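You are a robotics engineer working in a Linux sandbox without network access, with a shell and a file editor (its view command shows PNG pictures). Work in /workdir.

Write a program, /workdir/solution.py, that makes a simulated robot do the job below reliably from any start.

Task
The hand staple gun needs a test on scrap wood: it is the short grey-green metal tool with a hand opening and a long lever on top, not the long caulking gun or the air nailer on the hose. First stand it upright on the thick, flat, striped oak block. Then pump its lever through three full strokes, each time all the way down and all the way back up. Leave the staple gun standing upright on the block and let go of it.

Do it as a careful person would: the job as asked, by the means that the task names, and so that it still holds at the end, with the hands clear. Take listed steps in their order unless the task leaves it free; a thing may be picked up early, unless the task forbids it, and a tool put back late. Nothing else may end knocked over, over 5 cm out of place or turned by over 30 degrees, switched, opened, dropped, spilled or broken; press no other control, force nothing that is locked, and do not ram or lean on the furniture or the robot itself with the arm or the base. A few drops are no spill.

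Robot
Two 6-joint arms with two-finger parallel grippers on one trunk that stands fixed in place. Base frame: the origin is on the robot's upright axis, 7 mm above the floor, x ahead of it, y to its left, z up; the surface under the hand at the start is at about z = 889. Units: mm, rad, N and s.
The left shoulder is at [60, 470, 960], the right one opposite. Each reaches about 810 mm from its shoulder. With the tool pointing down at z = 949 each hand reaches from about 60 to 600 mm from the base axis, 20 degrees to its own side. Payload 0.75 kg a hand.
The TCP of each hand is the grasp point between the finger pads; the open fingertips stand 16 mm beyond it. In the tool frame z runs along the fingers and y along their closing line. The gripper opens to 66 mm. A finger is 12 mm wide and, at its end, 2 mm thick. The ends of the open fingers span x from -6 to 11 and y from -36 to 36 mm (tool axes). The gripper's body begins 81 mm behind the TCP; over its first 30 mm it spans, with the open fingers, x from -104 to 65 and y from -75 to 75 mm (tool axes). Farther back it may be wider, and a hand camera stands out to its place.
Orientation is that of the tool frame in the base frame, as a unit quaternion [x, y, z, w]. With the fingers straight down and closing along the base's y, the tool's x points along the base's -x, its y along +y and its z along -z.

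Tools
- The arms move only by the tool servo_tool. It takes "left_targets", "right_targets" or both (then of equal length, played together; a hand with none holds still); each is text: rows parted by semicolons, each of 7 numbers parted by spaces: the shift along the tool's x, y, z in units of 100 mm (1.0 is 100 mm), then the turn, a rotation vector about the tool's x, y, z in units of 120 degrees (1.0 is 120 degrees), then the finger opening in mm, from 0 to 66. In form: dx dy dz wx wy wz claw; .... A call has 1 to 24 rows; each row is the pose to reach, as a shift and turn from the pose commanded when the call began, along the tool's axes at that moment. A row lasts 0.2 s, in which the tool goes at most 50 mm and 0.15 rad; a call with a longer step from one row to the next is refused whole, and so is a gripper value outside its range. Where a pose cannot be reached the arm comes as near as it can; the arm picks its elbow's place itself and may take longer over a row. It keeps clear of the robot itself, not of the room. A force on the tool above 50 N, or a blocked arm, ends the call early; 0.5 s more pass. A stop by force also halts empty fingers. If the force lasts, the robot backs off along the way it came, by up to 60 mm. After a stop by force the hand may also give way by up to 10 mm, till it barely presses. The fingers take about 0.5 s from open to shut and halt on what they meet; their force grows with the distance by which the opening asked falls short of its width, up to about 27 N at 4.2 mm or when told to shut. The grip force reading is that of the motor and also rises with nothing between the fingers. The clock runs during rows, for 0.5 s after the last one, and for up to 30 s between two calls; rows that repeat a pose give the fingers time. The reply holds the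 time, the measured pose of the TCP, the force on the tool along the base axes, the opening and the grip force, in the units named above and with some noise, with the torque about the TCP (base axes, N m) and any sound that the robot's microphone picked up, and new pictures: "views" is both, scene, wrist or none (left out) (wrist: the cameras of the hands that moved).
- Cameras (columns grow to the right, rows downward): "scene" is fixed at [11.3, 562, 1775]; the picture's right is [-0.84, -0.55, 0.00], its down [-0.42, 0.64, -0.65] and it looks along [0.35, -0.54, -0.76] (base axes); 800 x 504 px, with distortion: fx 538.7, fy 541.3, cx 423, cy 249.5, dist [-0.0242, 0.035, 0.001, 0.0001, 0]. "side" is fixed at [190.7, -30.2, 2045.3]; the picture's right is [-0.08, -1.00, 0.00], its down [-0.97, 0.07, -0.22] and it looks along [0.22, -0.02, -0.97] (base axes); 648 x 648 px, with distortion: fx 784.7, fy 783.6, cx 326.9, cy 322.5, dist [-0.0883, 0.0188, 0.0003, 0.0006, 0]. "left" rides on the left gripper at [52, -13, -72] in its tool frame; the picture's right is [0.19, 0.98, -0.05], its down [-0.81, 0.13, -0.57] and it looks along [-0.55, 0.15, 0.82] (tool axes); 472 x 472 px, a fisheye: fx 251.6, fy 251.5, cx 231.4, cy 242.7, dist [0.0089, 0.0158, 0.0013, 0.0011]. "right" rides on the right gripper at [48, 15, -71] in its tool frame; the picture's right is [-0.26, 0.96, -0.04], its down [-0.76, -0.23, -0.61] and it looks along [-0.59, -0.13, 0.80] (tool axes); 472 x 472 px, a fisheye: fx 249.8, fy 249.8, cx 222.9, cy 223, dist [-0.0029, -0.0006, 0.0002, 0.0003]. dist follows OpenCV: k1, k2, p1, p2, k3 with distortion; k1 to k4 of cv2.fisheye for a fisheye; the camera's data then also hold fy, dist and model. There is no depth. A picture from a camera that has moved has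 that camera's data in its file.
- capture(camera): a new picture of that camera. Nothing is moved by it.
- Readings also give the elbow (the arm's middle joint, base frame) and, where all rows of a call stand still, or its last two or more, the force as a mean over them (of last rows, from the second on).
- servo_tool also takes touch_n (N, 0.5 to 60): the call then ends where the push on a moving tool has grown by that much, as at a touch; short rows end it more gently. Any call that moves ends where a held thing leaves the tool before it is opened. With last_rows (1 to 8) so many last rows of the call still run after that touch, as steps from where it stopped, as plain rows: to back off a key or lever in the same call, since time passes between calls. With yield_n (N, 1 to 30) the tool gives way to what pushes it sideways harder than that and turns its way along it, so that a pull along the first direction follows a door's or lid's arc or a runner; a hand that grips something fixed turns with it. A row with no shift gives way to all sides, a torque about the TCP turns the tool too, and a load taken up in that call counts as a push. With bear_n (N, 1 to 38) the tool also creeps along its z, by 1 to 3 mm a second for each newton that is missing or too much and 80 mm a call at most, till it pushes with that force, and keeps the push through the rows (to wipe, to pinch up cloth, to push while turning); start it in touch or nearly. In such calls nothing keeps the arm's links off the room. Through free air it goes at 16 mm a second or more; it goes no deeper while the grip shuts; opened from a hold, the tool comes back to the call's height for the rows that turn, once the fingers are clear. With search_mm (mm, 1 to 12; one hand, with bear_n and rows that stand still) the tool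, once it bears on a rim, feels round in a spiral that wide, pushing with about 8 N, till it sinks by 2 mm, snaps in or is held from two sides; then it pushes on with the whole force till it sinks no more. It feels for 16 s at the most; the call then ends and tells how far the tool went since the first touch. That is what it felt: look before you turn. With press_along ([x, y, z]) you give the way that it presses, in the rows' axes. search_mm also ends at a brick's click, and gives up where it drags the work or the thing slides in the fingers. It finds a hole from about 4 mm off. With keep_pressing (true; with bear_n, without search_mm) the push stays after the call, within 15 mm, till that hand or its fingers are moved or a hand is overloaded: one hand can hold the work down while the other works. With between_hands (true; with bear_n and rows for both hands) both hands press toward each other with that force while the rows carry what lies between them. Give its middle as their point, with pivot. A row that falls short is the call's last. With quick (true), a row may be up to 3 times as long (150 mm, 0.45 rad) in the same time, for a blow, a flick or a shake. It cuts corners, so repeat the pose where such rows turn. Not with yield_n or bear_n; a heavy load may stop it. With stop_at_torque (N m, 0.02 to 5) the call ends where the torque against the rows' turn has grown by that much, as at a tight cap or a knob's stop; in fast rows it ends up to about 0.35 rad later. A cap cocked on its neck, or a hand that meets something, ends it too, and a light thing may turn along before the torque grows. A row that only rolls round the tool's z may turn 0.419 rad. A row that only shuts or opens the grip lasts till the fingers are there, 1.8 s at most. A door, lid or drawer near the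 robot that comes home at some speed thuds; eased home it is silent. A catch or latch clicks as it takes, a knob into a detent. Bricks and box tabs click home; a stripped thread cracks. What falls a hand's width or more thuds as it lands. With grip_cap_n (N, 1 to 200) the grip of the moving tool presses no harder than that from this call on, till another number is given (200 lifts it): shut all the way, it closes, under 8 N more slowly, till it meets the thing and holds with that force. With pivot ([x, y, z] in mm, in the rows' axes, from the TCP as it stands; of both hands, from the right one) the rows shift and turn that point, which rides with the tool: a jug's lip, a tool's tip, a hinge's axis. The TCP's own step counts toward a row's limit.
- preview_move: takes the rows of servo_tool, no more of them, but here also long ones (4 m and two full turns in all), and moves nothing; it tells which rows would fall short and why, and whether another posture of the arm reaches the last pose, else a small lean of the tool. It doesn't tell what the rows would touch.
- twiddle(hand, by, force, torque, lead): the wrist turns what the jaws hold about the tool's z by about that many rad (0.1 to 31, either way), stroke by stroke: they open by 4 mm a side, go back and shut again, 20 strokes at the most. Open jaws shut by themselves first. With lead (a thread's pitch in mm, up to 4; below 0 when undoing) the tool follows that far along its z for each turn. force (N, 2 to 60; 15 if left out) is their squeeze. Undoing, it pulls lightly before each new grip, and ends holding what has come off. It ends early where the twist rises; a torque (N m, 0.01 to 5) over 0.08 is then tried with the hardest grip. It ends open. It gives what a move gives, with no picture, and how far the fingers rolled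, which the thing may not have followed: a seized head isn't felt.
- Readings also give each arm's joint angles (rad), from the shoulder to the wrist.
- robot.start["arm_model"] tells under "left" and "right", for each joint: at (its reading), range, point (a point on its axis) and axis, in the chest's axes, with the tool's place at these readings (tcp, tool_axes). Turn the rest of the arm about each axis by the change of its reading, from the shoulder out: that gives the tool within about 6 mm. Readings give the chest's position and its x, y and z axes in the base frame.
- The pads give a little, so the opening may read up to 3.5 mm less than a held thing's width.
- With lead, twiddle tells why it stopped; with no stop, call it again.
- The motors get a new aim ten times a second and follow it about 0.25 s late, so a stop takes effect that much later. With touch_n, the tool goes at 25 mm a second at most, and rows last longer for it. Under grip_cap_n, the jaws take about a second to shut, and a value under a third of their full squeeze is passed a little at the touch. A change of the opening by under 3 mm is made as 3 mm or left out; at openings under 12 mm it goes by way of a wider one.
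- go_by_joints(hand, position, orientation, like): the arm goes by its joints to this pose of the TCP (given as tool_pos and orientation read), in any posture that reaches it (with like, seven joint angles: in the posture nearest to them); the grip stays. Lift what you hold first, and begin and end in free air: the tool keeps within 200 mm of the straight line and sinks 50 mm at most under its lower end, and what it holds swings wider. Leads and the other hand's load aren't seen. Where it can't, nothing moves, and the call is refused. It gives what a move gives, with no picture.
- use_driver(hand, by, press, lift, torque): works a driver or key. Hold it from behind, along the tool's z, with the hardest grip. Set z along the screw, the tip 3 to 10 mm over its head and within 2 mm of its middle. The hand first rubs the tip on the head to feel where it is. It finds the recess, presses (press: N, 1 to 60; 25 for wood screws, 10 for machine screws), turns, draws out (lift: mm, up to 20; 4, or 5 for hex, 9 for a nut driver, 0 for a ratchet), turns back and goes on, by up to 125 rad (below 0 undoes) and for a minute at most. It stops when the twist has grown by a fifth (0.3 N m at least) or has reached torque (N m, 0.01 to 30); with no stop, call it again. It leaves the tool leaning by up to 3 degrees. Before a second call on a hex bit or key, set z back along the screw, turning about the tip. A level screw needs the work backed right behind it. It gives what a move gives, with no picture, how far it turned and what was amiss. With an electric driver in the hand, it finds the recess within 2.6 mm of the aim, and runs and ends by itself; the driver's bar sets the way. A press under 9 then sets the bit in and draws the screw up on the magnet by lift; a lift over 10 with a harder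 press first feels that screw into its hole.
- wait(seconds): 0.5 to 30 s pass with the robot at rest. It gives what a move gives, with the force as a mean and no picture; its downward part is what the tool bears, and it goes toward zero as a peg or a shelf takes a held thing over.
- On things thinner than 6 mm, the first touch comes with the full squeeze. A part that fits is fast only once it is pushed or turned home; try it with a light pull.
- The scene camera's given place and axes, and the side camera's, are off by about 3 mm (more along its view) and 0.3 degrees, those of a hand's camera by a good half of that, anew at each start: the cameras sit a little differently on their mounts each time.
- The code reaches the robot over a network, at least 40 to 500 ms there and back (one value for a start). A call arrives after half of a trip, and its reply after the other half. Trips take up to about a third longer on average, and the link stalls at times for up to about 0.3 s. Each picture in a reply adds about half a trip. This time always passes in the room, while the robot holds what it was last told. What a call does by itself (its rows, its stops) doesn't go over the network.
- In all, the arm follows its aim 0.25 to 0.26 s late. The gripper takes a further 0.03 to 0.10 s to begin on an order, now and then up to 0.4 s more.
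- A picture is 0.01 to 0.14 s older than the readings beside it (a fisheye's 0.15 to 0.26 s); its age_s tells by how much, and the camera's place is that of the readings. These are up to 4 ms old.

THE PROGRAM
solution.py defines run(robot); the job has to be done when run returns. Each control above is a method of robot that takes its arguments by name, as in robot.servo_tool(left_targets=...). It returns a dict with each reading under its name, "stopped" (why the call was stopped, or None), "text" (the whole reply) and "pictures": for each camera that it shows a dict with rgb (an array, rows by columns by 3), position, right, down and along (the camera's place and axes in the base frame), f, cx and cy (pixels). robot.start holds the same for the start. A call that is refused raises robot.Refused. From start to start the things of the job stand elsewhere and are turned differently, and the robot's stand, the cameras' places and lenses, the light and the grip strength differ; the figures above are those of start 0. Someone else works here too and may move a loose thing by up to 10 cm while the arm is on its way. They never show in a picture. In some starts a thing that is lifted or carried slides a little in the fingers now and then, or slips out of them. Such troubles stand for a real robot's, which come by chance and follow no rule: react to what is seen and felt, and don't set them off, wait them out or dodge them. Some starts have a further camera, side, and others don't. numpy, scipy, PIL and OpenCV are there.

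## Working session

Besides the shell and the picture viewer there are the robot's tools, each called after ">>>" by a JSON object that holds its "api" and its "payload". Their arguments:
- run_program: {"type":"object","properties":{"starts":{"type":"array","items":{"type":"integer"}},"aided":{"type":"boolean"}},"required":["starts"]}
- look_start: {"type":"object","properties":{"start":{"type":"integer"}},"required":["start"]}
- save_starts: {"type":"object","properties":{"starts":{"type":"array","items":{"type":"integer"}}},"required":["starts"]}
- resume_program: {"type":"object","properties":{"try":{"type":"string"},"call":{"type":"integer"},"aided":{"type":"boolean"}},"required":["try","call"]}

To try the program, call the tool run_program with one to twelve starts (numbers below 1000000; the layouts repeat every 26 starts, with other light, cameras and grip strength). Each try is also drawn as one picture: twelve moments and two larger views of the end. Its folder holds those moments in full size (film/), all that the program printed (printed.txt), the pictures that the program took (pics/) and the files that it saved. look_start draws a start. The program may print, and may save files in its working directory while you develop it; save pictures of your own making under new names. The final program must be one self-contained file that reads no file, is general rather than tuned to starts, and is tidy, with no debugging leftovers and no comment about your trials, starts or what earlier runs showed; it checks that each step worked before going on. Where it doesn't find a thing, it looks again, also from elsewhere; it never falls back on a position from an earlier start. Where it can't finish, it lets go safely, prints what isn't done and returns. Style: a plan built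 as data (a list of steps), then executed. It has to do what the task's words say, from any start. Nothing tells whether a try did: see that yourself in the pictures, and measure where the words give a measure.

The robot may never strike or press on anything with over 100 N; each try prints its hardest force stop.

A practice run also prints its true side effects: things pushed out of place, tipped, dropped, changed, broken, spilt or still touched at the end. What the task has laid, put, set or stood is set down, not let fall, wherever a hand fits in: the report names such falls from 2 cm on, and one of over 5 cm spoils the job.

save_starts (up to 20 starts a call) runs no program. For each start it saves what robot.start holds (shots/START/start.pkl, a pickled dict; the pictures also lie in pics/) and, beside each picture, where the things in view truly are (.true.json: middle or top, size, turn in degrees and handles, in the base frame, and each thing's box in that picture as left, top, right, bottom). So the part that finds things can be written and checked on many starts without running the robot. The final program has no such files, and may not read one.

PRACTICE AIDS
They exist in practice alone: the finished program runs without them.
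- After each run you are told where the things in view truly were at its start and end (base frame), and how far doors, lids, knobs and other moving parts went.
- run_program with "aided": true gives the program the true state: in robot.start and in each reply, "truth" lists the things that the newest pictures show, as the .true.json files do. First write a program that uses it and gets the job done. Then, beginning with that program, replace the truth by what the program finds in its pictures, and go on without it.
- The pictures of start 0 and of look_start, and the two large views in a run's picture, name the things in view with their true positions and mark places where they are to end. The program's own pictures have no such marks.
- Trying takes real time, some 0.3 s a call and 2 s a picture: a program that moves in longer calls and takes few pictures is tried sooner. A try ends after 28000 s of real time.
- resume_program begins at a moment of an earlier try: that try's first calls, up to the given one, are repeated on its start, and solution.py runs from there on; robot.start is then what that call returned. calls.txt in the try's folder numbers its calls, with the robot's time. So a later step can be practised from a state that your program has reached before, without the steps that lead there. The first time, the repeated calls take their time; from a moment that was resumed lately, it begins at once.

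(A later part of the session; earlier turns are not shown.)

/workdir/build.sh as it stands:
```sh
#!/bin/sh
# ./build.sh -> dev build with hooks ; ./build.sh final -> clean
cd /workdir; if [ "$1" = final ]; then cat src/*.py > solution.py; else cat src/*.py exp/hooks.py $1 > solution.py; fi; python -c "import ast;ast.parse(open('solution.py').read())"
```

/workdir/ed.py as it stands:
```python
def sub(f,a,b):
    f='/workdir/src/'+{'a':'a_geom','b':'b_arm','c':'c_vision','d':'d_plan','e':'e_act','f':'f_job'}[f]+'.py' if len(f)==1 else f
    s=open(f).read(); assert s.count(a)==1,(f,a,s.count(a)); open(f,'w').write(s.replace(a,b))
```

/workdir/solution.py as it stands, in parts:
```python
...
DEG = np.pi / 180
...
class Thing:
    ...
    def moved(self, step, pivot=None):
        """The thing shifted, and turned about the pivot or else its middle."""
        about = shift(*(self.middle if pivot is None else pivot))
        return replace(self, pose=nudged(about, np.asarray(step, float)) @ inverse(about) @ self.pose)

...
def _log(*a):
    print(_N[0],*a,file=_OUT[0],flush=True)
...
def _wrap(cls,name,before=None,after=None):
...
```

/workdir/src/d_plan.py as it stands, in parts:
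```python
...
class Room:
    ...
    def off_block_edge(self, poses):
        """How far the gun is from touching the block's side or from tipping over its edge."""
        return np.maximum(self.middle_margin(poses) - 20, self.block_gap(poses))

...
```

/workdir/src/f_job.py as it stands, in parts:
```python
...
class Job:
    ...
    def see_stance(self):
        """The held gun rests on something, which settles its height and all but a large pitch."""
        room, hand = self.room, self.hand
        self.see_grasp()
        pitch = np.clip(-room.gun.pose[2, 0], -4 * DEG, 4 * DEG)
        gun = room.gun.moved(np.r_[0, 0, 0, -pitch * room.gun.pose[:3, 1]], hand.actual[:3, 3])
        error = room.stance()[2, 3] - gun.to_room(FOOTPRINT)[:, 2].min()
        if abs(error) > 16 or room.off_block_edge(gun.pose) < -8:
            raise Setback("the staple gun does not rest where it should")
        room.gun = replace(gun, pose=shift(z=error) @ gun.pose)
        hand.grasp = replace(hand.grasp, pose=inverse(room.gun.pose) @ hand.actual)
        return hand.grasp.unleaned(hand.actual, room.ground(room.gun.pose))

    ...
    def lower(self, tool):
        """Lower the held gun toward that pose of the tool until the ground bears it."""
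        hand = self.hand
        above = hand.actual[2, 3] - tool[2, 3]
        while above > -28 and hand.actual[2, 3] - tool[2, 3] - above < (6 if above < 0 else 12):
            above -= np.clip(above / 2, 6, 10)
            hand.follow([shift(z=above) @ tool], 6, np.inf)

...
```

```bash
cd /workdir && cat src/d_plan.py
```

```text
# ---------------------------------------------------------------- planning

FOOTPRINT = np.array([(x, y, 0.0) for x, y in product(np.linspace(-87.5, 87.5, 9), (-15, 15))])
GUN_HULL = gun_shape().points[::7]
GUN_TOP = 160.0
CENTRE_OF_GRAVITY = 14.0                # along the gun
PRESS_RADIUS = 122.0                    # from the lever's hinge to where it is pressed
CARRY_HEIGHT = 16.0                     # above the block


class Setback(Exception):
    """Something did not turn out as planned."""


def lacking(value, wanted, scale):
    """A cost that grows as the value falls short of what is wanted."""
    return (np.maximum(wanted - value, 0) / scale) ** 2


@dataclass
class Room:
    """What has been seen.  Its methods judge poses, or stacks of poses, of the gun."""
    gun: Thing
    block: Thing
    clutter: list
    brink: np.ndarray

    @property
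    def size(self):
        return self.gun.size

    @property
    def bench_top(self):
        return self.block.pose[2, 3]

    @property
    def block_top(self):
        return self.bench_top + BLOCK_HEIGHT * self.size

    def beyond_block(self, poses):
        points = place(inverse(self.block.pose) @ poses, FOOTPRINT * self.size)
        return (np.abs(points[..., :2]) - BLOCK_HALF * self.size).max(-1)

    def block_margin(self, poses):
        return -self.beyond_block(poses).max(-1)

    def block_gap(self, poses):
        return self.beyond_block(poses).min(-1)

    def brink_margin(self, poses):
        return place(inverse(self.brink), poses[..., :3, 3])[..., 0]

    def middle_margin(self, poses):
        middle = place(inverse(self.block.pose), poses[..., :3, 3])
        return (BLOCK_HALF * self.size - np.abs(middle[..., :2])).min(-1)

    def off_block_edge(self, poses):
        """How far the gun is from touching the block's side or from tipping over its edge."""
        return np.maximum(self.middle_margin(poses) - 20, self.block_gap(poses))

    def along_brink(self, poses):
        return place(inverse(self.brink) @ poses, FOOTPRINT * self.size)[..., 1]

    def straying(self, poses):
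        """How far the gun is outside the stretch of bench between its present place and the block."""
        known, along = self.along_brink(np.array([self.gun.pose, self.block.pose])), self.along_brink(poses)
        return np.maximum(along.max(-1) - known.max(), known.min() - along.min(-1)) * (self.block_gap(poses) > 0)

    def ground(self, pose):
        return self.block_top if self.middle_margin(pose) > 0 else self.bench_top

    def stance(self):
        """The gun's pose if it stood straight on what is under it."""
        pose = self.gun.pose
        return standing(*pose[:2, 3], self.ground(pose), yaw_of(pose))

    def gun_is_placed(self):
        pose = self.gun.pose
        return self.block_margin(pose) > 3 and abs(pose[2, 3] - self.block_top) < 8 and tilt_of(pose) < 6 * DEG

    @cached_property
    def clutter_field(self):
        corner = np.r_[self.clutter[0].middle[:2] - 330, self.bench_top]
        cells = corner + 6 * np.moveaxis(np.indices((111, 111, 34)), 0, -1)
        return corner, np.min([thing.distance(cells) for thing in self.clutter], 0)

    def clearance(self, poses, points):
        """Distance from the clutter of a body that is given by its points."""
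        if not self.clutter:
            return np.full(poses.shape[:-2], np.inf)
        corner, field = self.clutter_field
        cells = np.clip(np.rint((place(poses, points) - corner) / 6).astype(int), 0, np.array(field.shape) - 1)
        return field[tuple(np.moveaxis(cells, -1, 0))].min(-1)


@dataclass(frozen=True, eq=False)
class Grasp:
    hand: Arm
    pose: np.ndarray                    # of the tool, in the gun's frame
    cost: float
    lift_cost: float                    # far from its centre of gravity, the gun droops or cannot be lifted

    def tools(self, gun_poses):
        return self.hand.within_reach(gun_poses @ self.pose)[0]

    def taken_at(self, gun_pose, tool=None):
        """The grasp that results if the tool leans: its pitch stays, and the gun follows any other lean."""
        leaned = inverse(gun_pose) @ (self.tools(gun_pose) if tool is None else tool)
        axis = np.cross(leaned[:3, 1], self.pose[:3, 1])
        return replace(self, pose=nudged(leaned, np.r_[0, 0, 0, unit(axis) * np.arcsin(length(axis))]))

    def unleaned(self, tool, ground):
        """The standing pose of the gun for which `tools` gives that pose of the tool."""
        held = tool @ inverse(self.pose)
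        stand = np.r_[held[:2, 3], ground, yaw_of(held)]
        for _ in range(8):
            trial = self.tools(standing(*stand))
            stand += [*(tool - trial)[:2, 3], 0, wrapped(yaw_of(held) - yaw_of(trial @ inverse(self.pose)))]
        return standing(*stand)

    def effort(self, gun_poses, most_lean):
        """Cost of holding the gun in these poses."""
        tools = shift(z=8) @ gun_poses @ self.pose
        lean = self.hand.strain(tools) / most_lean
        return np.where(lean < 1, 3 * lean + 6 * lean ** 2, np.inf) + lacking(self.hand.leverage(tools), 180, 20)


def passing_gap(gun, tool, parts):
    """How near these parts of the hand come to the gun on the way down to that pose of the tool."""
    return gun.distance(place(shift(z=np.arange(0, 75, 5)) @ tool, np.vstack(parts))).min()


def grasps_for(hand, size):
    """Ways to hold the gun across its width, by the lever or by the head."""
    gun = Thing(gun_shape(), "steel", np.eye(4), size)
    radii = 130, 146 - 63 / size, 58, 45, 34, 24
    spots = np.array([*place(lever_frame(0), [(-radius, 0, 0) for radius in radii]), (68, 0, 102)])
    for spot, pitch, roll in product(spots, np.arange(-72, 73, 8) * DEG, (0, np.pi)):
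        pose = shift(*spot * size) @ turn("y", np.pi - pitch) @ turn("z", roll) @ shift(z=6)
        gap, off_centre = passing_gap(gun, pose, hand.body), abs(spot[0] - CENTRE_OF_GRAVITY)
        if gap > 9 and (off_centre < 25 or pitch * spot[0] <= 0):
            cost = lacking(gap, 25, 12) + (pitch / (50 * DEG)) ** 2 + min(off_centre / 12, 2.5)
            can_lift = abs(spot[0]) < 40 and pitch < 68 * DEG
            yield Grasp(hand, pose, cost, 12 * (off_centre > 25) if can_lift else np.inf)


def press_point(gun_poses, size, pressed):
    """Where the fingertips bear on the lever when it is pressed that far."""
    return place(gun_poses, size * place(lever_frame(pressed), [[-PRESS_RADIUS, 0, 5]]))[..., 0, :]


def fingertip(poses):
    """The spot of the shut fingers' end that bears on a level surface, as an offset from the TCP."""
    x, z = poses[..., :3, 0], poses[..., :3, 2]
    return 16 * z + (2.5 - 6 * np.clip(4 * x[..., 2:], -1, 1)) * x


def with_tip_at(poses, points):
    poses = poses.copy()
    poses[..., :3, 3] = points - fingertip(poses)
    return poses


@dataclass(frozen=True, eq=False)
class Press:
    """A way to press the lever with the shut fingertips."""
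    hand: Arm
    pitch: float
    roll: float

    def pose(self, gun_poses, size, pressed=0.0):
        way = press_point(gun_poses, size, 0.0) - self.hand.shoulder
        tool = turn("z", np.arctan2(way[..., 1], way[..., 0])) @ turn("y", np.pi - self.pitch) @ turn("z", self.roll)
        point = press_point(gun_poses, size, pressed)
        return with_tip_at(self.hand.within_reach(with_tip_at(tool, point + 8 * UP))[0], point)

    def cost(self, gun_poses, room):
        top, bottom = self.pose(gun_poses, room.size), self.pose(gun_poses, room.size, LEVER_TRAVEL)
        lean = self.hand.strain(np.array([shift(z=20) @ top, bottom, shift(z=-90) @ bottom])).max(0)
        way = top[..., :3, 3] - self.hand.shoulder
        crosswise = np.sin(np.arctan2(way[..., 1], way[..., 0]) - yaw_of(gun_poses))
        cost = np.where(lean > 8 * DEG, np.inf, (self.pitch / (50 * DEG)) ** 2 + 0.2 * abs(self.roll))
        cost += (1.5 * crosswise ** 2 + (tilt_of(bottom) - tilt_of(top) + lean) / (6 * DEG)
                 + lacking(self.hand.leverage(bottom), 260, 50))
        fine, body = np.isfinite(cost), np.vstack(self.hand.body)[::2]
        gap = np.inf
        for tool, pressed in ((top, 0.0), (bottom, LEVER_TRAVEL)):
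            own = place(inverse(gun_poses[fine]) @ tool[fine], body) / room.size
            gap = np.minimum(gap, gun_shape(pressed).distance(own).min(-1))
        cost[fine] += lacking(np.minimum(gap, room.clearance(bottom[fine], body)), 28, 6)
        return cost


def presses_for(hands):
    return [Press(*option) for option in product(hands, np.r_[0:49:12, 54:73:6] * DEG, (0, np.pi / 2, -np.pi / 2))]


def best_press(room, hands):
    presses = presses_for(hands)
    costs = [press.cost(room.gun.pose[None], room)[0] for press in presses]
    return presses[np.argmin(costs)] if min(costs) < 15 else None


def ends_of(start, goal):
    """Two standing poses as rows of x, y, z and yaw."""
    ends = np.array([np.r_[pose[:3, 3], yaw_of(pose)] for pose in (start, goal)])
    ends[:, 3] = np.unwrap(ends[:, 3])
    return ends


def path_through(corners):
    """Standing poses at short intervals through corners, which are rows of x, y, z and yaw."""
    legs = [np.linspace(first, last, int(length((last - first) * [1, 1, 1, 90]) / 12) + 2)[1:]
            for first, last in zip(corners, corners[1:])]
    return standing(*np.vstack([corners[0], *legs]).T)


def route_cost(room, grasp, tools):
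    """Cost of moving the held gun along these poses of the tool."""
    hand, poses = grasp.hand, tools @ inverse(grasp.pose)
    angles = hand.solve(tools)

    def nearness(distances, wanted, scale):
        return lacking(distances, np.minimum(distances[0] + 4 * np.arange(len(poses)), wanted), scale)

    low = poses[:, 2, 3] < room.block_top + CARRY_HEIGHT / 2
    worries = (nearness(room.clearance(poses, GUN_HULL * room.size), 35, 7),
               nearness(room.clearance(tools, hand.hull), 30, 7),
               nearness(room.off_block_edge(poses), 16, 4) * low,
               nearness(room.brink_margin(poses), 60, 12),
               lacking(-room.straying(poses), -15, 20),
               (tilt_of(poses) / (7 * DEG)) ** 2,
               (hand.within_reach(tools)[1] / DEG) ** 4,
               lacking(hand.to_limit(angles), 0.15, 0.025),
               lacking(angles[:, 4], 0.42, 0.08),
               lacking(-np.abs(np.diff(angles, axis=0)), -0.4, 0.1))
    return 0.03 * len(poses) + sum(worry.max() + 0.05 * worry.sum() for worry in worries)


def slide_route(room, grasp, start, goal):
    """The cheapest way found to slide the gun from one standing pose to another: cost and tool poses."""
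    def judged(corners):
        tools = grasp.tools(path_through(corners))
        return route_cost(room, grasp, tools), tools, corners

    first, last = ends_of(start, goal)
    long_way = last - [0, 0, 0, 2 * np.pi * np.sign(last[3] - first[3])]
    best = min((judged(np.linspace(first, end, 4)) for end in (last, long_way)), key=itemgetter(0))
    chance = np.random.default_rng(0)
    for spread in np.geomspace(50, 10, 100):
        if not 0.03 * len(best[1]) + 0.2 < best[0] < 300:
            break
        detour = np.pad(chance.normal(size=(2, 4)) * spread * [1, 1, 0, 1 / 120], ((1, 1), (0, 0)))
        best = min(best, judged(best[2] + detour), key=itemgetter(0))
    return best[:2]


def lift_route(room, grasp, start, goal):
    """The way up, across and down from one standing pose to another: cost and tool poses.

    So far out, the shoulder is too weak to raise the gun.  It may only yield; the elbow lifts."""
    corners = ends_of(start, goal)[[0, 0, 1, 1]]
    corners[1:3, 2] = room.block_top + CARRY_HEIGHT
    tools = grasp.tools(path_through(corners))
    shoulder = grasp.hand.solve(tools)[:, 1]
    shoulder = np.minimum(np.maximum.accumulate(shoulder), max(shoulder[0], shoulder[-1]))
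    tools = grasp.hand.with_shoulder_at(tools, shoulder)
    return route_cost(room, grasp, tools), tools


def resting_places(room):
    """The gun's present pose and others in which it may stand, on block or bench; their costs."""
    yaws = np.arange(0, 360, 12) * DEG
    x, y, yaw = np.meshgrid(np.arange(-90, 91, 15), np.arange(-60, 61, 15), yaws)
    on_block = (room.block.pose @ standing(x, y, BLOCK_HEIGHT * room.size, yaw)).reshape(-1, 4, 4)
    ends = np.array([room.gun.middle, room.block.middle])
    low, high = ends.min(0), ends.max(0)
    x, y, yaw = np.meshgrid(np.arange(low[0] - 160, high[0] + 40, 20), np.arange(low[1] - 50, high[1] + 50, 20), yaws)
    on_bench = standing(x, y, room.bench_top, yaw).reshape(-1, 4, 4)
    poses = np.concatenate([on_block[room.off_block_edge(on_block) > 15], on_bench[room.block_gap(on_bench) > 20]])
    gap, brink, stray = room.clearance(poses, GUN_HULL * room.size), room.brink_margin(poses), room.straying(poses)
    costs = (lacking(room.off_block_edge(poses), 40, 15) + lacking(gap, 50, 15) + lacking(brink, 85, 20)
             + lacking(-stray, -15, 20))
    keep = (gap > 15) & (brink > 42) & (stray < 50)
    return np.concatenate([room.gun.pose[None], poses[keep]]), np.r_[np.inf, costs[keep]]


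class Planner:
    """Finds the moves that bring the gun onto the block, to where its lever can be pressed.

    A move is a grasp and the stops that the gun makes in it.  Often no one grasp reaches both
    the gun and the block.  Places are given by their numbers; the gun now stands at number 0."""

    def __init__(self, room, hands, tried=()):
        self.room = room
        self.places, self.rest = resting_places(room)
        self.on_block = on_block = self.places[:, 2, 3] > room.bench_top + 20
        self.grasps = [grasp for hand in hands for grasp in grasps_for(hand, room.size)]
        self.take = np.array([5 + grasp.cost + 2 * grasp.effort(self.places, 32 * DEG) for grasp in self.grasps])
        for (number, grasp), other in product(enumerate(self.grasps), tried):
            self.take[number] += 2 * (grasp.hand is other.hand and apart(grasp.pose, other.pose) < 20)
        self.put = np.array([grasp.effort(self.places, 7 * DEG) for grasp in self.grasps]) + self.rest
        self.lift = np.array([self.best_lift(grasp)[:1] for grasp in self.grasps])
        margin = np.r_[0, room.block_margin(self.places[1:])]
        self.final = np.where(margin > 9, lacking(margin, 40, 15), np.inf)
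        self.final[margin > 9] += np.min([press.cost(self.places[margin > 9], room) for press in presses_for(hands)], 0)
        self.to_go = self.final
        for _ in range(6):
            to_block, to_bench = (np.min(self.put + self.to_go, 1, where=where, initial=np.inf, keepdims=True)
                                  for where in (on_block, ~on_block))
            onward = np.where(on_block, to_block, np.minimum(to_bench, to_block + self.lift))
            self.to_go = np.minimum(self.final, (self.take + onward).min(0))

    def moves(self):
        moves, here = [], 0
        while self.final[here] > self.to_go[here] or not moves:
            grasp, stops = self.next_move(here)
            if grasp is None or len(moves) > 6:
                raise Setback("no way was found to bring the staple gun onto the block")
            moves.append((grasp, self.places[stops]))
            here = stops[-1]
        return moves

    def next_move(self, here):
        """Try out the most promising moves from here; return the best one."""
        places, on_block = self.places, self.on_block
        climb = np.where(on_block == on_block[here], 0, np.where(on_block, self.lift, np.inf))
        costs = self.take[:, here, None] + self.put + self.to_go + climb + 0.002 * apart(places, places[here])
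        costs[:, here] = np.inf
        for number in np.flatnonzero(np.isfinite(self.take[:, here])):
            costs[number] += crowding(self.room, self.grasps[number], places[here])
        best = np.inf, None, None
        for tries in range(60):
            number, there = best_cell(-costs)
            if costs[number, there] + 0.5 + 0.15 * tries >= best[0]:
                break
            grasp = self.grasps[number].taken_at(places[here])
            extra, stops = self.way(grasp, here, there)
            best = min(best, (costs[number, there] - climb[number, there] + extra, grasp, stops), key=itemgetter(0))
            alike = apart(places, places[there]) < 60
            costs[:, alike] += 0.3
            costs[number, alike] = np.inf
        return best[1:]

    def way(self, grasp, here, there):
        """Cost and stops of the way between two places: slides, and one lift if it leads onto the block."""
        cost, stops = 0, [here, there]
        if self.on_block[there] != self.on_block[here]:
            cost, take_off, landing = self.best_lift(grasp, stops)
            stops = [here, take_off, landing, there]
        for first, last in np.reshape(stops, (-1, 2)):
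            if first != last and np.isfinite(cost):
                cost += slide_route(self.room, grasp, self.places[first], self.places[last])[0]
        return cost, stops

    def best_lift(self, grasp, ends=()):
        """Cost, take-off and landing of the best lift onto the block, on the way between the ends."""
        places, best = self.places, (np.inf, 0, 0)
        if np.isinf(grasp.lift_cost):
            return best
        pause = 0.5 + self.rest / 2 + grasp.effort(places, 7 * DEG) / 2
        for end in ends:
            pause += 0.003 * apart(places, places[end]) * (self.on_block == self.on_block[end])
            pause[end] = 0
        order = np.argsort(pause * np.random.default_rng(0).random(len(places)) ** 2)[:np.isfinite(pause).sum()]
        below, above = order[~self.on_block[order]][:200], order[self.on_block[order]][:200]
        if len(below) and len(above):
            before, after = (grasp.hand.solve(grasp.tools(places[numbers]))[:, 1] for numbers in (below, above))
            pauses = np.where(after > before[:, None] + 0.7 * DEG, pause[below, None] + pause[above], np.inf)
            costs = pauses + 0.006 * apart(places[below, None], places[above])
            for _ in range(8):
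                i, j = best_cell(-costs)
                if costs[i, j] + 0.8 >= best[0]:
                    break
                cost = costs[i, j] + lift_route(self.room, grasp, places[below[i]], places[above[j]])[0]
                best = min(best, (cost, below[i], above[j]))
                costs[apart(places[below], places[below[i]]) < 35] = np.inf
        return best[0] + grasp.lift_cost, *best[1:]


def crowding(room, grasp, gun_pose):
    """Cost of how near the hand comes to the gun in this grasp, and both of them to the clutter."""
    tool, gun = grasp.tools(gun_pose), replace(room.gun, pose=gun_pose)
    held = tool @ inverse(grasp.taken_at(gun_pose).pose)
    before, after = room.clearance(np.array([gun_pose, held]), GUN_HULL * room.size)
    return (lacking(passing_gap(gun, tool, grasp.hand.body), 14, 4)
            + lacking(passing_gap(gun, tool, finger_parts(OPEN)), 13, 2)
            + lacking(room.clearance(tool, grasp.hand.hull), 25, 7)
            + lacking(after, min(before, 20), 7) + (tilt_of(held) / (9 * DEG)) ** 2)
```

```bash
cd /workdir && cat t_hand.py && cat rp.py && cat ed.py && ls runs | tail -40 | tr '\n' ' '
```

```text
# replay all looks of recorded runs (no motion logic); report in-hand errors relative to the run's offset
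from t_take import *
def one(run_):
    j,r,log=state(run_,0); E=[]; hold=False; off=[]
    for l in log:
        w=l.split()
        if 'STEP get_clear' in l and int(w[0])>0 or 'STEP reach_lever' in l: break
        if 'STEP take' in l: j.hand=h=j.hands['LR'.index(w[3])]
        if 'STEP slide' in l: hold=True
        if 'STEP let_go' in l: hold=False; h.grasp=None; j.room.gun=replace(j.room.gun,pose=j.room.stance())
        if re.match(r'\d+ +look ',l) and j.hand:
            at(j,r,int(w[0]))
            if hold and not h.grasp:
                rel=inverse(j.room.gun.pose)@h.actual; h.grasp=Grasp(h,np.diag([1,np.sign(rel[1,1]),1,1.]),0,0).taken_at(j.room.gun.pose,h.actual)
            try: (j.see_grasp if hold else j.look)()
            except Setback as e: print(run_,w[0],e)
            g=j.room.gun; t=r.truth(); e=g.to_room([0,0,57.5])-t['centre']
            if not hold: off.append(e); continue
            V=list(j.rig.last_views.values())
            E.append([int(w[0]),*e,g.to_room(FOOTPRINT)[:,2].min()-t['foot_top_z'][0],wrapped(yaw_of(g.pose)-t['yaw']*DEG)/DEG,tilt_of(g.pose)/DEG-t.get('tilt',0),support(V,g,[j.room.block])])
    E=np.array(E); o=np.median(off,0); E[:,1:4]-=o; E[:,4]-=o[2]
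    return run_,E
if __name__=='__main__':
    from multiprocessing import Pool
    R=[d[5:] for p in sys.argv[1:] for d in sorted(glob.glob('runs/'+p))]; A=[]
    for run_,E in Pool(2).imap(one,R):
        A.append(E)
        for e in E[(length(E[:,1:4])>5)|(abs(E[:,5])>3.5)|(abs(E[:,6])>5)]: print(run_,e.round(1))
    A=np.vstack(A); print(len(A),'rms',np.sqrt((A[:,1:]**2).mean(0)))
# replay a recorded run offline with the current sources: R=replay(run,upto) -> job
from dev import *
from PIL import Image
class Done(BaseException): pass
class Replay:
    class Refused(Exception): pass
    def __init__(s,run,upto):
        s.run=run; s.L=pickle.load(open(f'runs/{run}/rec.pkl','rb')); s.i=0; s.upto=upto; s.F=dict(zip([i for i,l in enumerate(s.L) if l[0]=='capture'],[f for f in sorted(glob.glob(f'runs/{run}/pics/*.png'),key=lambda f:int(os.path.basename(f).split('_')[0])) if '/000_' not in f])); s.start=s.get(0)
    def get(s,i):
        rep=s.L[i][2]
        for c,p in rep['pictures'].items():
            f=s.F.get(i,f'runs/{s.run}/pics/{i:03d}_{c}.png'); assert c in os.path.basename(f)
            if os.path.exists(f): p['rgb']=np.array(Image.open(f).convert('RGB'))
        return rep
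    def __getattr__(s,n):
        def f(**k):
            if s.i>=min(s.upto,len(s.L)-1): raise Done
            if n=='wait':
                while s.L[s.i+1][0]!=n: s.i+=1
            if s.L[s.i+1][0]!=n: return next(l[2] for l in s.L[s.i::-1] if l[0]!='capture')
            s.i+=1; return s.get(s.i)
        return f
    def truth(s,name='staple gun'):
        for _,_,rep in s.L[s.i::-1]:
            for t in rep.get('truth',[]):
                if t['name']==name: return t
JOB=[]
_ji=Job.__init__
def _init(s,r): _ji(s,r); JOB.append(s)
Job.__init__=_init
def replay(run_,upto):
    r=Replay(run_,upto)
    try: run(r)
    except Done: pass
    return JOB[-1],r
def crop(v,things,K=3,R=70,c=None):
    u,w=v.project(things[0].middle if c is None else c).astype(int); im=draw(v,things,K); im=cv2.copyMakeBorder(im,*[R*K]*4,cv2.BORDER_CONSTANT)
    return im[w*K:(w+2*R)*K,u*K:(u+2*R)*K]
def show(j,name='v/a.png'):
    th=[j.room.gun,j.room.block,*j.room.clutter]; ims=[]
    for n,v in j.rig.last_views.items():
        own=j.hand is not None and n==j.hand.side
        ims.append(cv2.resize(draw(v,th,2),(840,840),interpolation=cv2.INTER_AREA) if own else cv2.resize(crop(v,th,3),(280,280),interpolation=cv2.INTER_AREA))
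    big=[i for i in ims if len(i)>300]; small=np.vstack([i for i in ims if len(i)<300])
    H=max(len(small),840 if big else 0)
    cv2.imwrite(name,np.hstack([np.pad(i,((0,H-len(i)),(0,0),(0,0))) for i in big+[small]]))
if __name__=='__main__':
    j,r=replay(sys.argv[1],int(sys.argv[2])); show(j); print(j.room.gun.pose,j.room.gun.size,j.room.gun.stretch,r.truth())
def sub(f,a,b):
    f='/workdir/src/'+{'a':'a_geom','b':'b_arm','c':'c_vision','d':'d_plan','e':'e_act','f':'f_job'}[f]+'.py' if len(f)==1 else f
    s=open(f).read(); assert s.count(a)==1,(f,a,s.count(a)); open(f,'w').write(s.replace(a,b))
023_start1008 023_start210 023_start211 023_start215 023_start219 023_start227 023_start228 023_start229 023_start230 023_start231 023_start233 023_start50017 024_start260 024_start264 024_start267 024_start269 024_start271 024_start273 024_start276 024_start281 024_start282 024_start295 025_start271 025_start297 025_start315 025_start321 025_start332 025_start334 025_start347 025_start373 026_start319 026_start328 026_start354 026_start399 026_start425 027_start345 027_start360 027_start451 027_start477 027_start503 
```

```bash
cd /workdir && cp -r src old/src_v6 && time python t_hand.py 027_start360 024_start264 027_start345 027_start451 2>&1 | tail -40
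```

```text
027_start360 [29.  11.2  5.   2.4  1.   4.3  5.9  0.5]
027_start360 [152.    2.2  -0.7   1.9 -11.1  -1.7   9.4   0.7]
027_start360 [163.   -2.2   1.7  -4.9 -12.9  -1.1   3.4   0.7]
027_start360 [171.   -3.6   5.6 -12.  -18.3  -1.4   3.3   0.7]
024_start264 [89.   0.5 -5.8 -6.3 -8.7 -0.7  1.5  0.8]
024_start264 [ 94.    5.2 -13.2 -14.4 -18.6  -1.8   2.8   0.8]
024_start264 [103.    2.4 -10.1  -9.5 -17.4  -2.8   2.5   0.8]
024_start264 [110.    3.   -9.6  -8.6 -16.9  -2.2   3.8   0.8]
024_start264 [114.    3.2 -10.1  -9.3 -17.3  -2.2   3.6   0.8]
024_start264 [122.   -0.1  -8.2  -7.  -13.9  -1.5   3.8   0.7]
024_start264 [129.    0.4  -7.9  -8.8 -13.7  -1.3   4.1   0.7]
027_start345 [141.   -0.7  -4.7  -6.6 -15.5  -1.6   5.7   0.8]
027_start345 [146.   -0.7  -4.7  -6.6 -15.4  -1.6   5.6   0.8]
58 rms [2.08 3.77 4.21 7.39 1.34 2.58 0.79]
real	1m31.174s
user	2m42.847s
sys	0m3.823s
```

```bash
cd /workdir && python - <<'E'
from ed import *
sub('f',"if abs(error) > 16 or room.off_block_edge(gun.pose) < -8:","if not -16 < error < 25 or room.off_block_edge(gun.pose) < -8:")
sub('f',"while above > -28 and","while above > -34 and")
E
cat t_take.py; cat sg.sh lg.sh; cat chk.py
```

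```text
# re-fit the first in-hand look after every leaned take
from rp import *
import re
def state(run_,c):
    log=open(f'runs/{run_}/log.txt').read().split('\n'); first=int([x for x in log if ' look ' in x][0].split()[0])
    r=Replay(run_,first)
    if 'NO SIDE' in log[0]: r.start['pictures'].pop('side',0)
    j=Job(r); j.survey(); r.upto=9999
    return j,r,log
def at(j,r,c):
    while r.L[c][0]!='wait': c-=1
    r.i=c-1; j.rig.reply=r.L[c][2]
if __name__=='__main__':
  for run_ in sys.argv[1:]:
    j,r,log=state(run_,0)
    for n,l in enumerate(log):
        if 'STEP take' not in l: continue
        looks=[x for x in log[n:] if re.match(r'\d+ +look ',x)][:3]; pre,post=int(looks[1].split()[0]),int(looks[2].split()[0])
        g=np.array(re.search(r'look \[([^]]*)\]',looks[1])[1].split(),float); yaw=float(re.search(r'\] y([-0-9.]+)',looks[1])[1])
        for h in j.hands: h.grasp=None
        j.hand=h=j.hands['LR'.index(l.split()[3])]; j.room.gun=replace(j.room.gun,pose=standing(*g[:2],j.room.ground(shift(*g)),yaw*DEG))
        at(j,r,pre); j.look(); at(j,r,post)
        rel=inverse(j.room.gun.pose)@h.actual; lean=np.arccos(abs(rel[1,1]))/DEG
        if lean<8: continue
        h.grasp=Grasp(h,np.diag([1,np.sign(rel[1,1]),1,1.]),0,0).taken_at(j.room.gun.pose,h.actual)
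        try: j.look()
        except Setback as e: print(e)
        g=j.room.gun; t=r.truth(); V=list(j.rig.last_views.values())
        print(run_,post,'lean %d'%lean,g.to_room([0,0,57.5])-t['centre'],'%.1f'%(wrapped(yaw_of(g.pose)-t['yaw']*DEG)/DEG),'tilt %.1f'%(tilt_of(g.pose)/DEG),t.get('tilt',0),np.array([support([v],g,[j.room.block]) for v in V]))
#!/bin/sh
/workdir/lg.sh "$@" | sed -E 's/skew( \[[^]]*\])?//; s/did not get there: stopped in//; s/ lv-?[0-2] / /' | cut -c1-170
#!/bin/sh
# lg.sh RUN [from to]
sed -E 's/ +/ /g; s/\[ /[/g; s/ \]/]/g; s/\.([] ])/\1/g; s/ lev -?0\.0$//; s/ r-?0.0 p-?0.0//; s/ cpu [0-9]+//' /workdir/runs/$1/log.txt | awk -v a=${2:-0} -v b=${3:-99999} '($1+0>=a && $1+0<=b) || $1!~/^[0-9]+$/' | awk '{i=index($0,"| T"); if(i){t=substr($0,i); if(t==p) $0=substr($0,1,i-1); p=t}; print}'
from dev import *
import re
for pat in sys.argv[1:]:
  for d in sorted(glob.glob('runs/'+pat),key=lambda d:(d[:8],int(d.split('start')[1]))):
    L=pickle.load(open(d+'/rec.pkl','rb')); T={}; peaks=[]; cur=0; tilt=0; hi=0; Fm=0; moved=[]; last={}
    for i,(n,k,rep) in enumerate(L):
        for t in rep.get('truth',[]):
            o=T.get(t['name'])
            if o and t['name'] in ('staple gun','oak worktop offcut','plywood shelf','shelf cradle','nozzle cap','caulking gun','brad nailer') and length(np.subtract(o['centre'],t['centre']))>6 and (t['name']!='staple gun' or min(last['left_opening'],last['right_opening'],rep.get('left_opening',66),rep.get('right_opening',66))>60): moved.append((i,t['name'][:12],round(length(np.subtract(o['centre'],t['centre'])))))
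            T[t['name']]=t
        if 'left_opening' in rep: last=rep
        if 'staple gun lever' not in T: continue
        a=T['staple gun lever']['now']; g=T['staple gun']
        if a>20 and n!='capture': Fm=max(Fm,*[length(rep[s+'_wrist_force']) for s in SIDES])
        cur=max(cur,a)
        if a<0.3:
            if cur>4: peaks.append(cur)
            cur=0
        tilt=max(tilt,g.get('tilt',0))
        if 'oak worktop offcut' in T: hi=max(hi,g['foot_top_z'][0]-T['oak worktop offcut']['foot_top_z'][0])
    if not T: print(d,'no truth'); continue
    b=T['oak worktop offcut']; G=standing(*g['centre'][:2],0,g['yaw']*DEG); B=standing(*b['centre'][:2],0,b['yaw']*DEG)
    m=(np.array(b['size'][:2])/2-np.abs(place(inverse(B)@G,FOOTPRINT*g['size'][0]/175)[:,:2])).min()
    log=open(d+'/log.txt').read()
    print(d[5:],'t%d'%last['time_s'],'peaks',peaks,'F%d'%Fm,'margin %d'%m,'tilt end %d max %d'%(g.get('tilt',0),tilt),'hi %d'%hi,'takes',log.count('STEP take'),'surveys',log.count('STEP get_clear'),'side' if 'side' in L[0][2]['pictures'] else '',moved or '')
```

```bash
cd /workdir && cat > exp/moved.py <<'E'


# ---- belief perturbation, standing for a thing that was moved
_P={}
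def _perturb(j,which,lo=40,hi=100):
    if _P.get('done'): return
    _P['done']=1; c=_P['rng']; a=c.uniform(0,2*np.pi); d=c.uniform(lo,hi); step=[d*np.cos(a),d*np.sin(a),0,0,0,c.uniform(-20,20)*DEG]; r=j.room
    pivot=(r.block if 'b' in which else r.gun).middle
    if 'g' in which: r.gun=r.gun.moved(step,pivot)
    if 'b' in which: r.block=r.block.moved(step,pivot)
    _log('!! PERTURB',_P['mode'],which,np.array(step)/_D)
def _mode(j):
    if 'mode' not in _P:
        s=int(j.rig.robot.start['pictures']['scene']['cx']*100)+int(j.rig.robot.start['pictures']['scene']['cy']*10); _P['rng']=np.random.default_rng(s); _P['mode']=int(_P['rng'].choice([0,0,0,1,1,2,3,4,5]))
    return _P['mode']
_wrap(Job,'plan',before=lambda j:_mode(j)<2 and _perturb(j,'gb'[_mode(j)]))
_wrap(Job,'slide',before=lambda j,*a:_mode(j)==2 and _perturb(j,'b'))
_wrap(Job,'lift_over',before=lambda j,*a:_mode(j)==3 and _perturb(j,'b',20,50))
_wrap(Job,'reach_lever',before=lambda j:_mode(j)==4 and _perturb(j,'gb') or _mode(j)==5 and _perturb(j,'g',20,50))
E
./build.sh exp/moved.py && tail -3 solution.py
```

```text
_wrap(Job,'slide',before=lambda j,*a:_mode(j)==2 and _perturb(j,'b'))
_wrap(Job,'lift_over',before=lambda j,*a:_mode(j)==3 and _perturb(j,'b',20,50))
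_wrap(Job,'reach_lever',before=lambda j:_mode(j)==4 and _perturb(j,'gb') or _mode(j)==5 and _perturb(j,'g',20,50))
```

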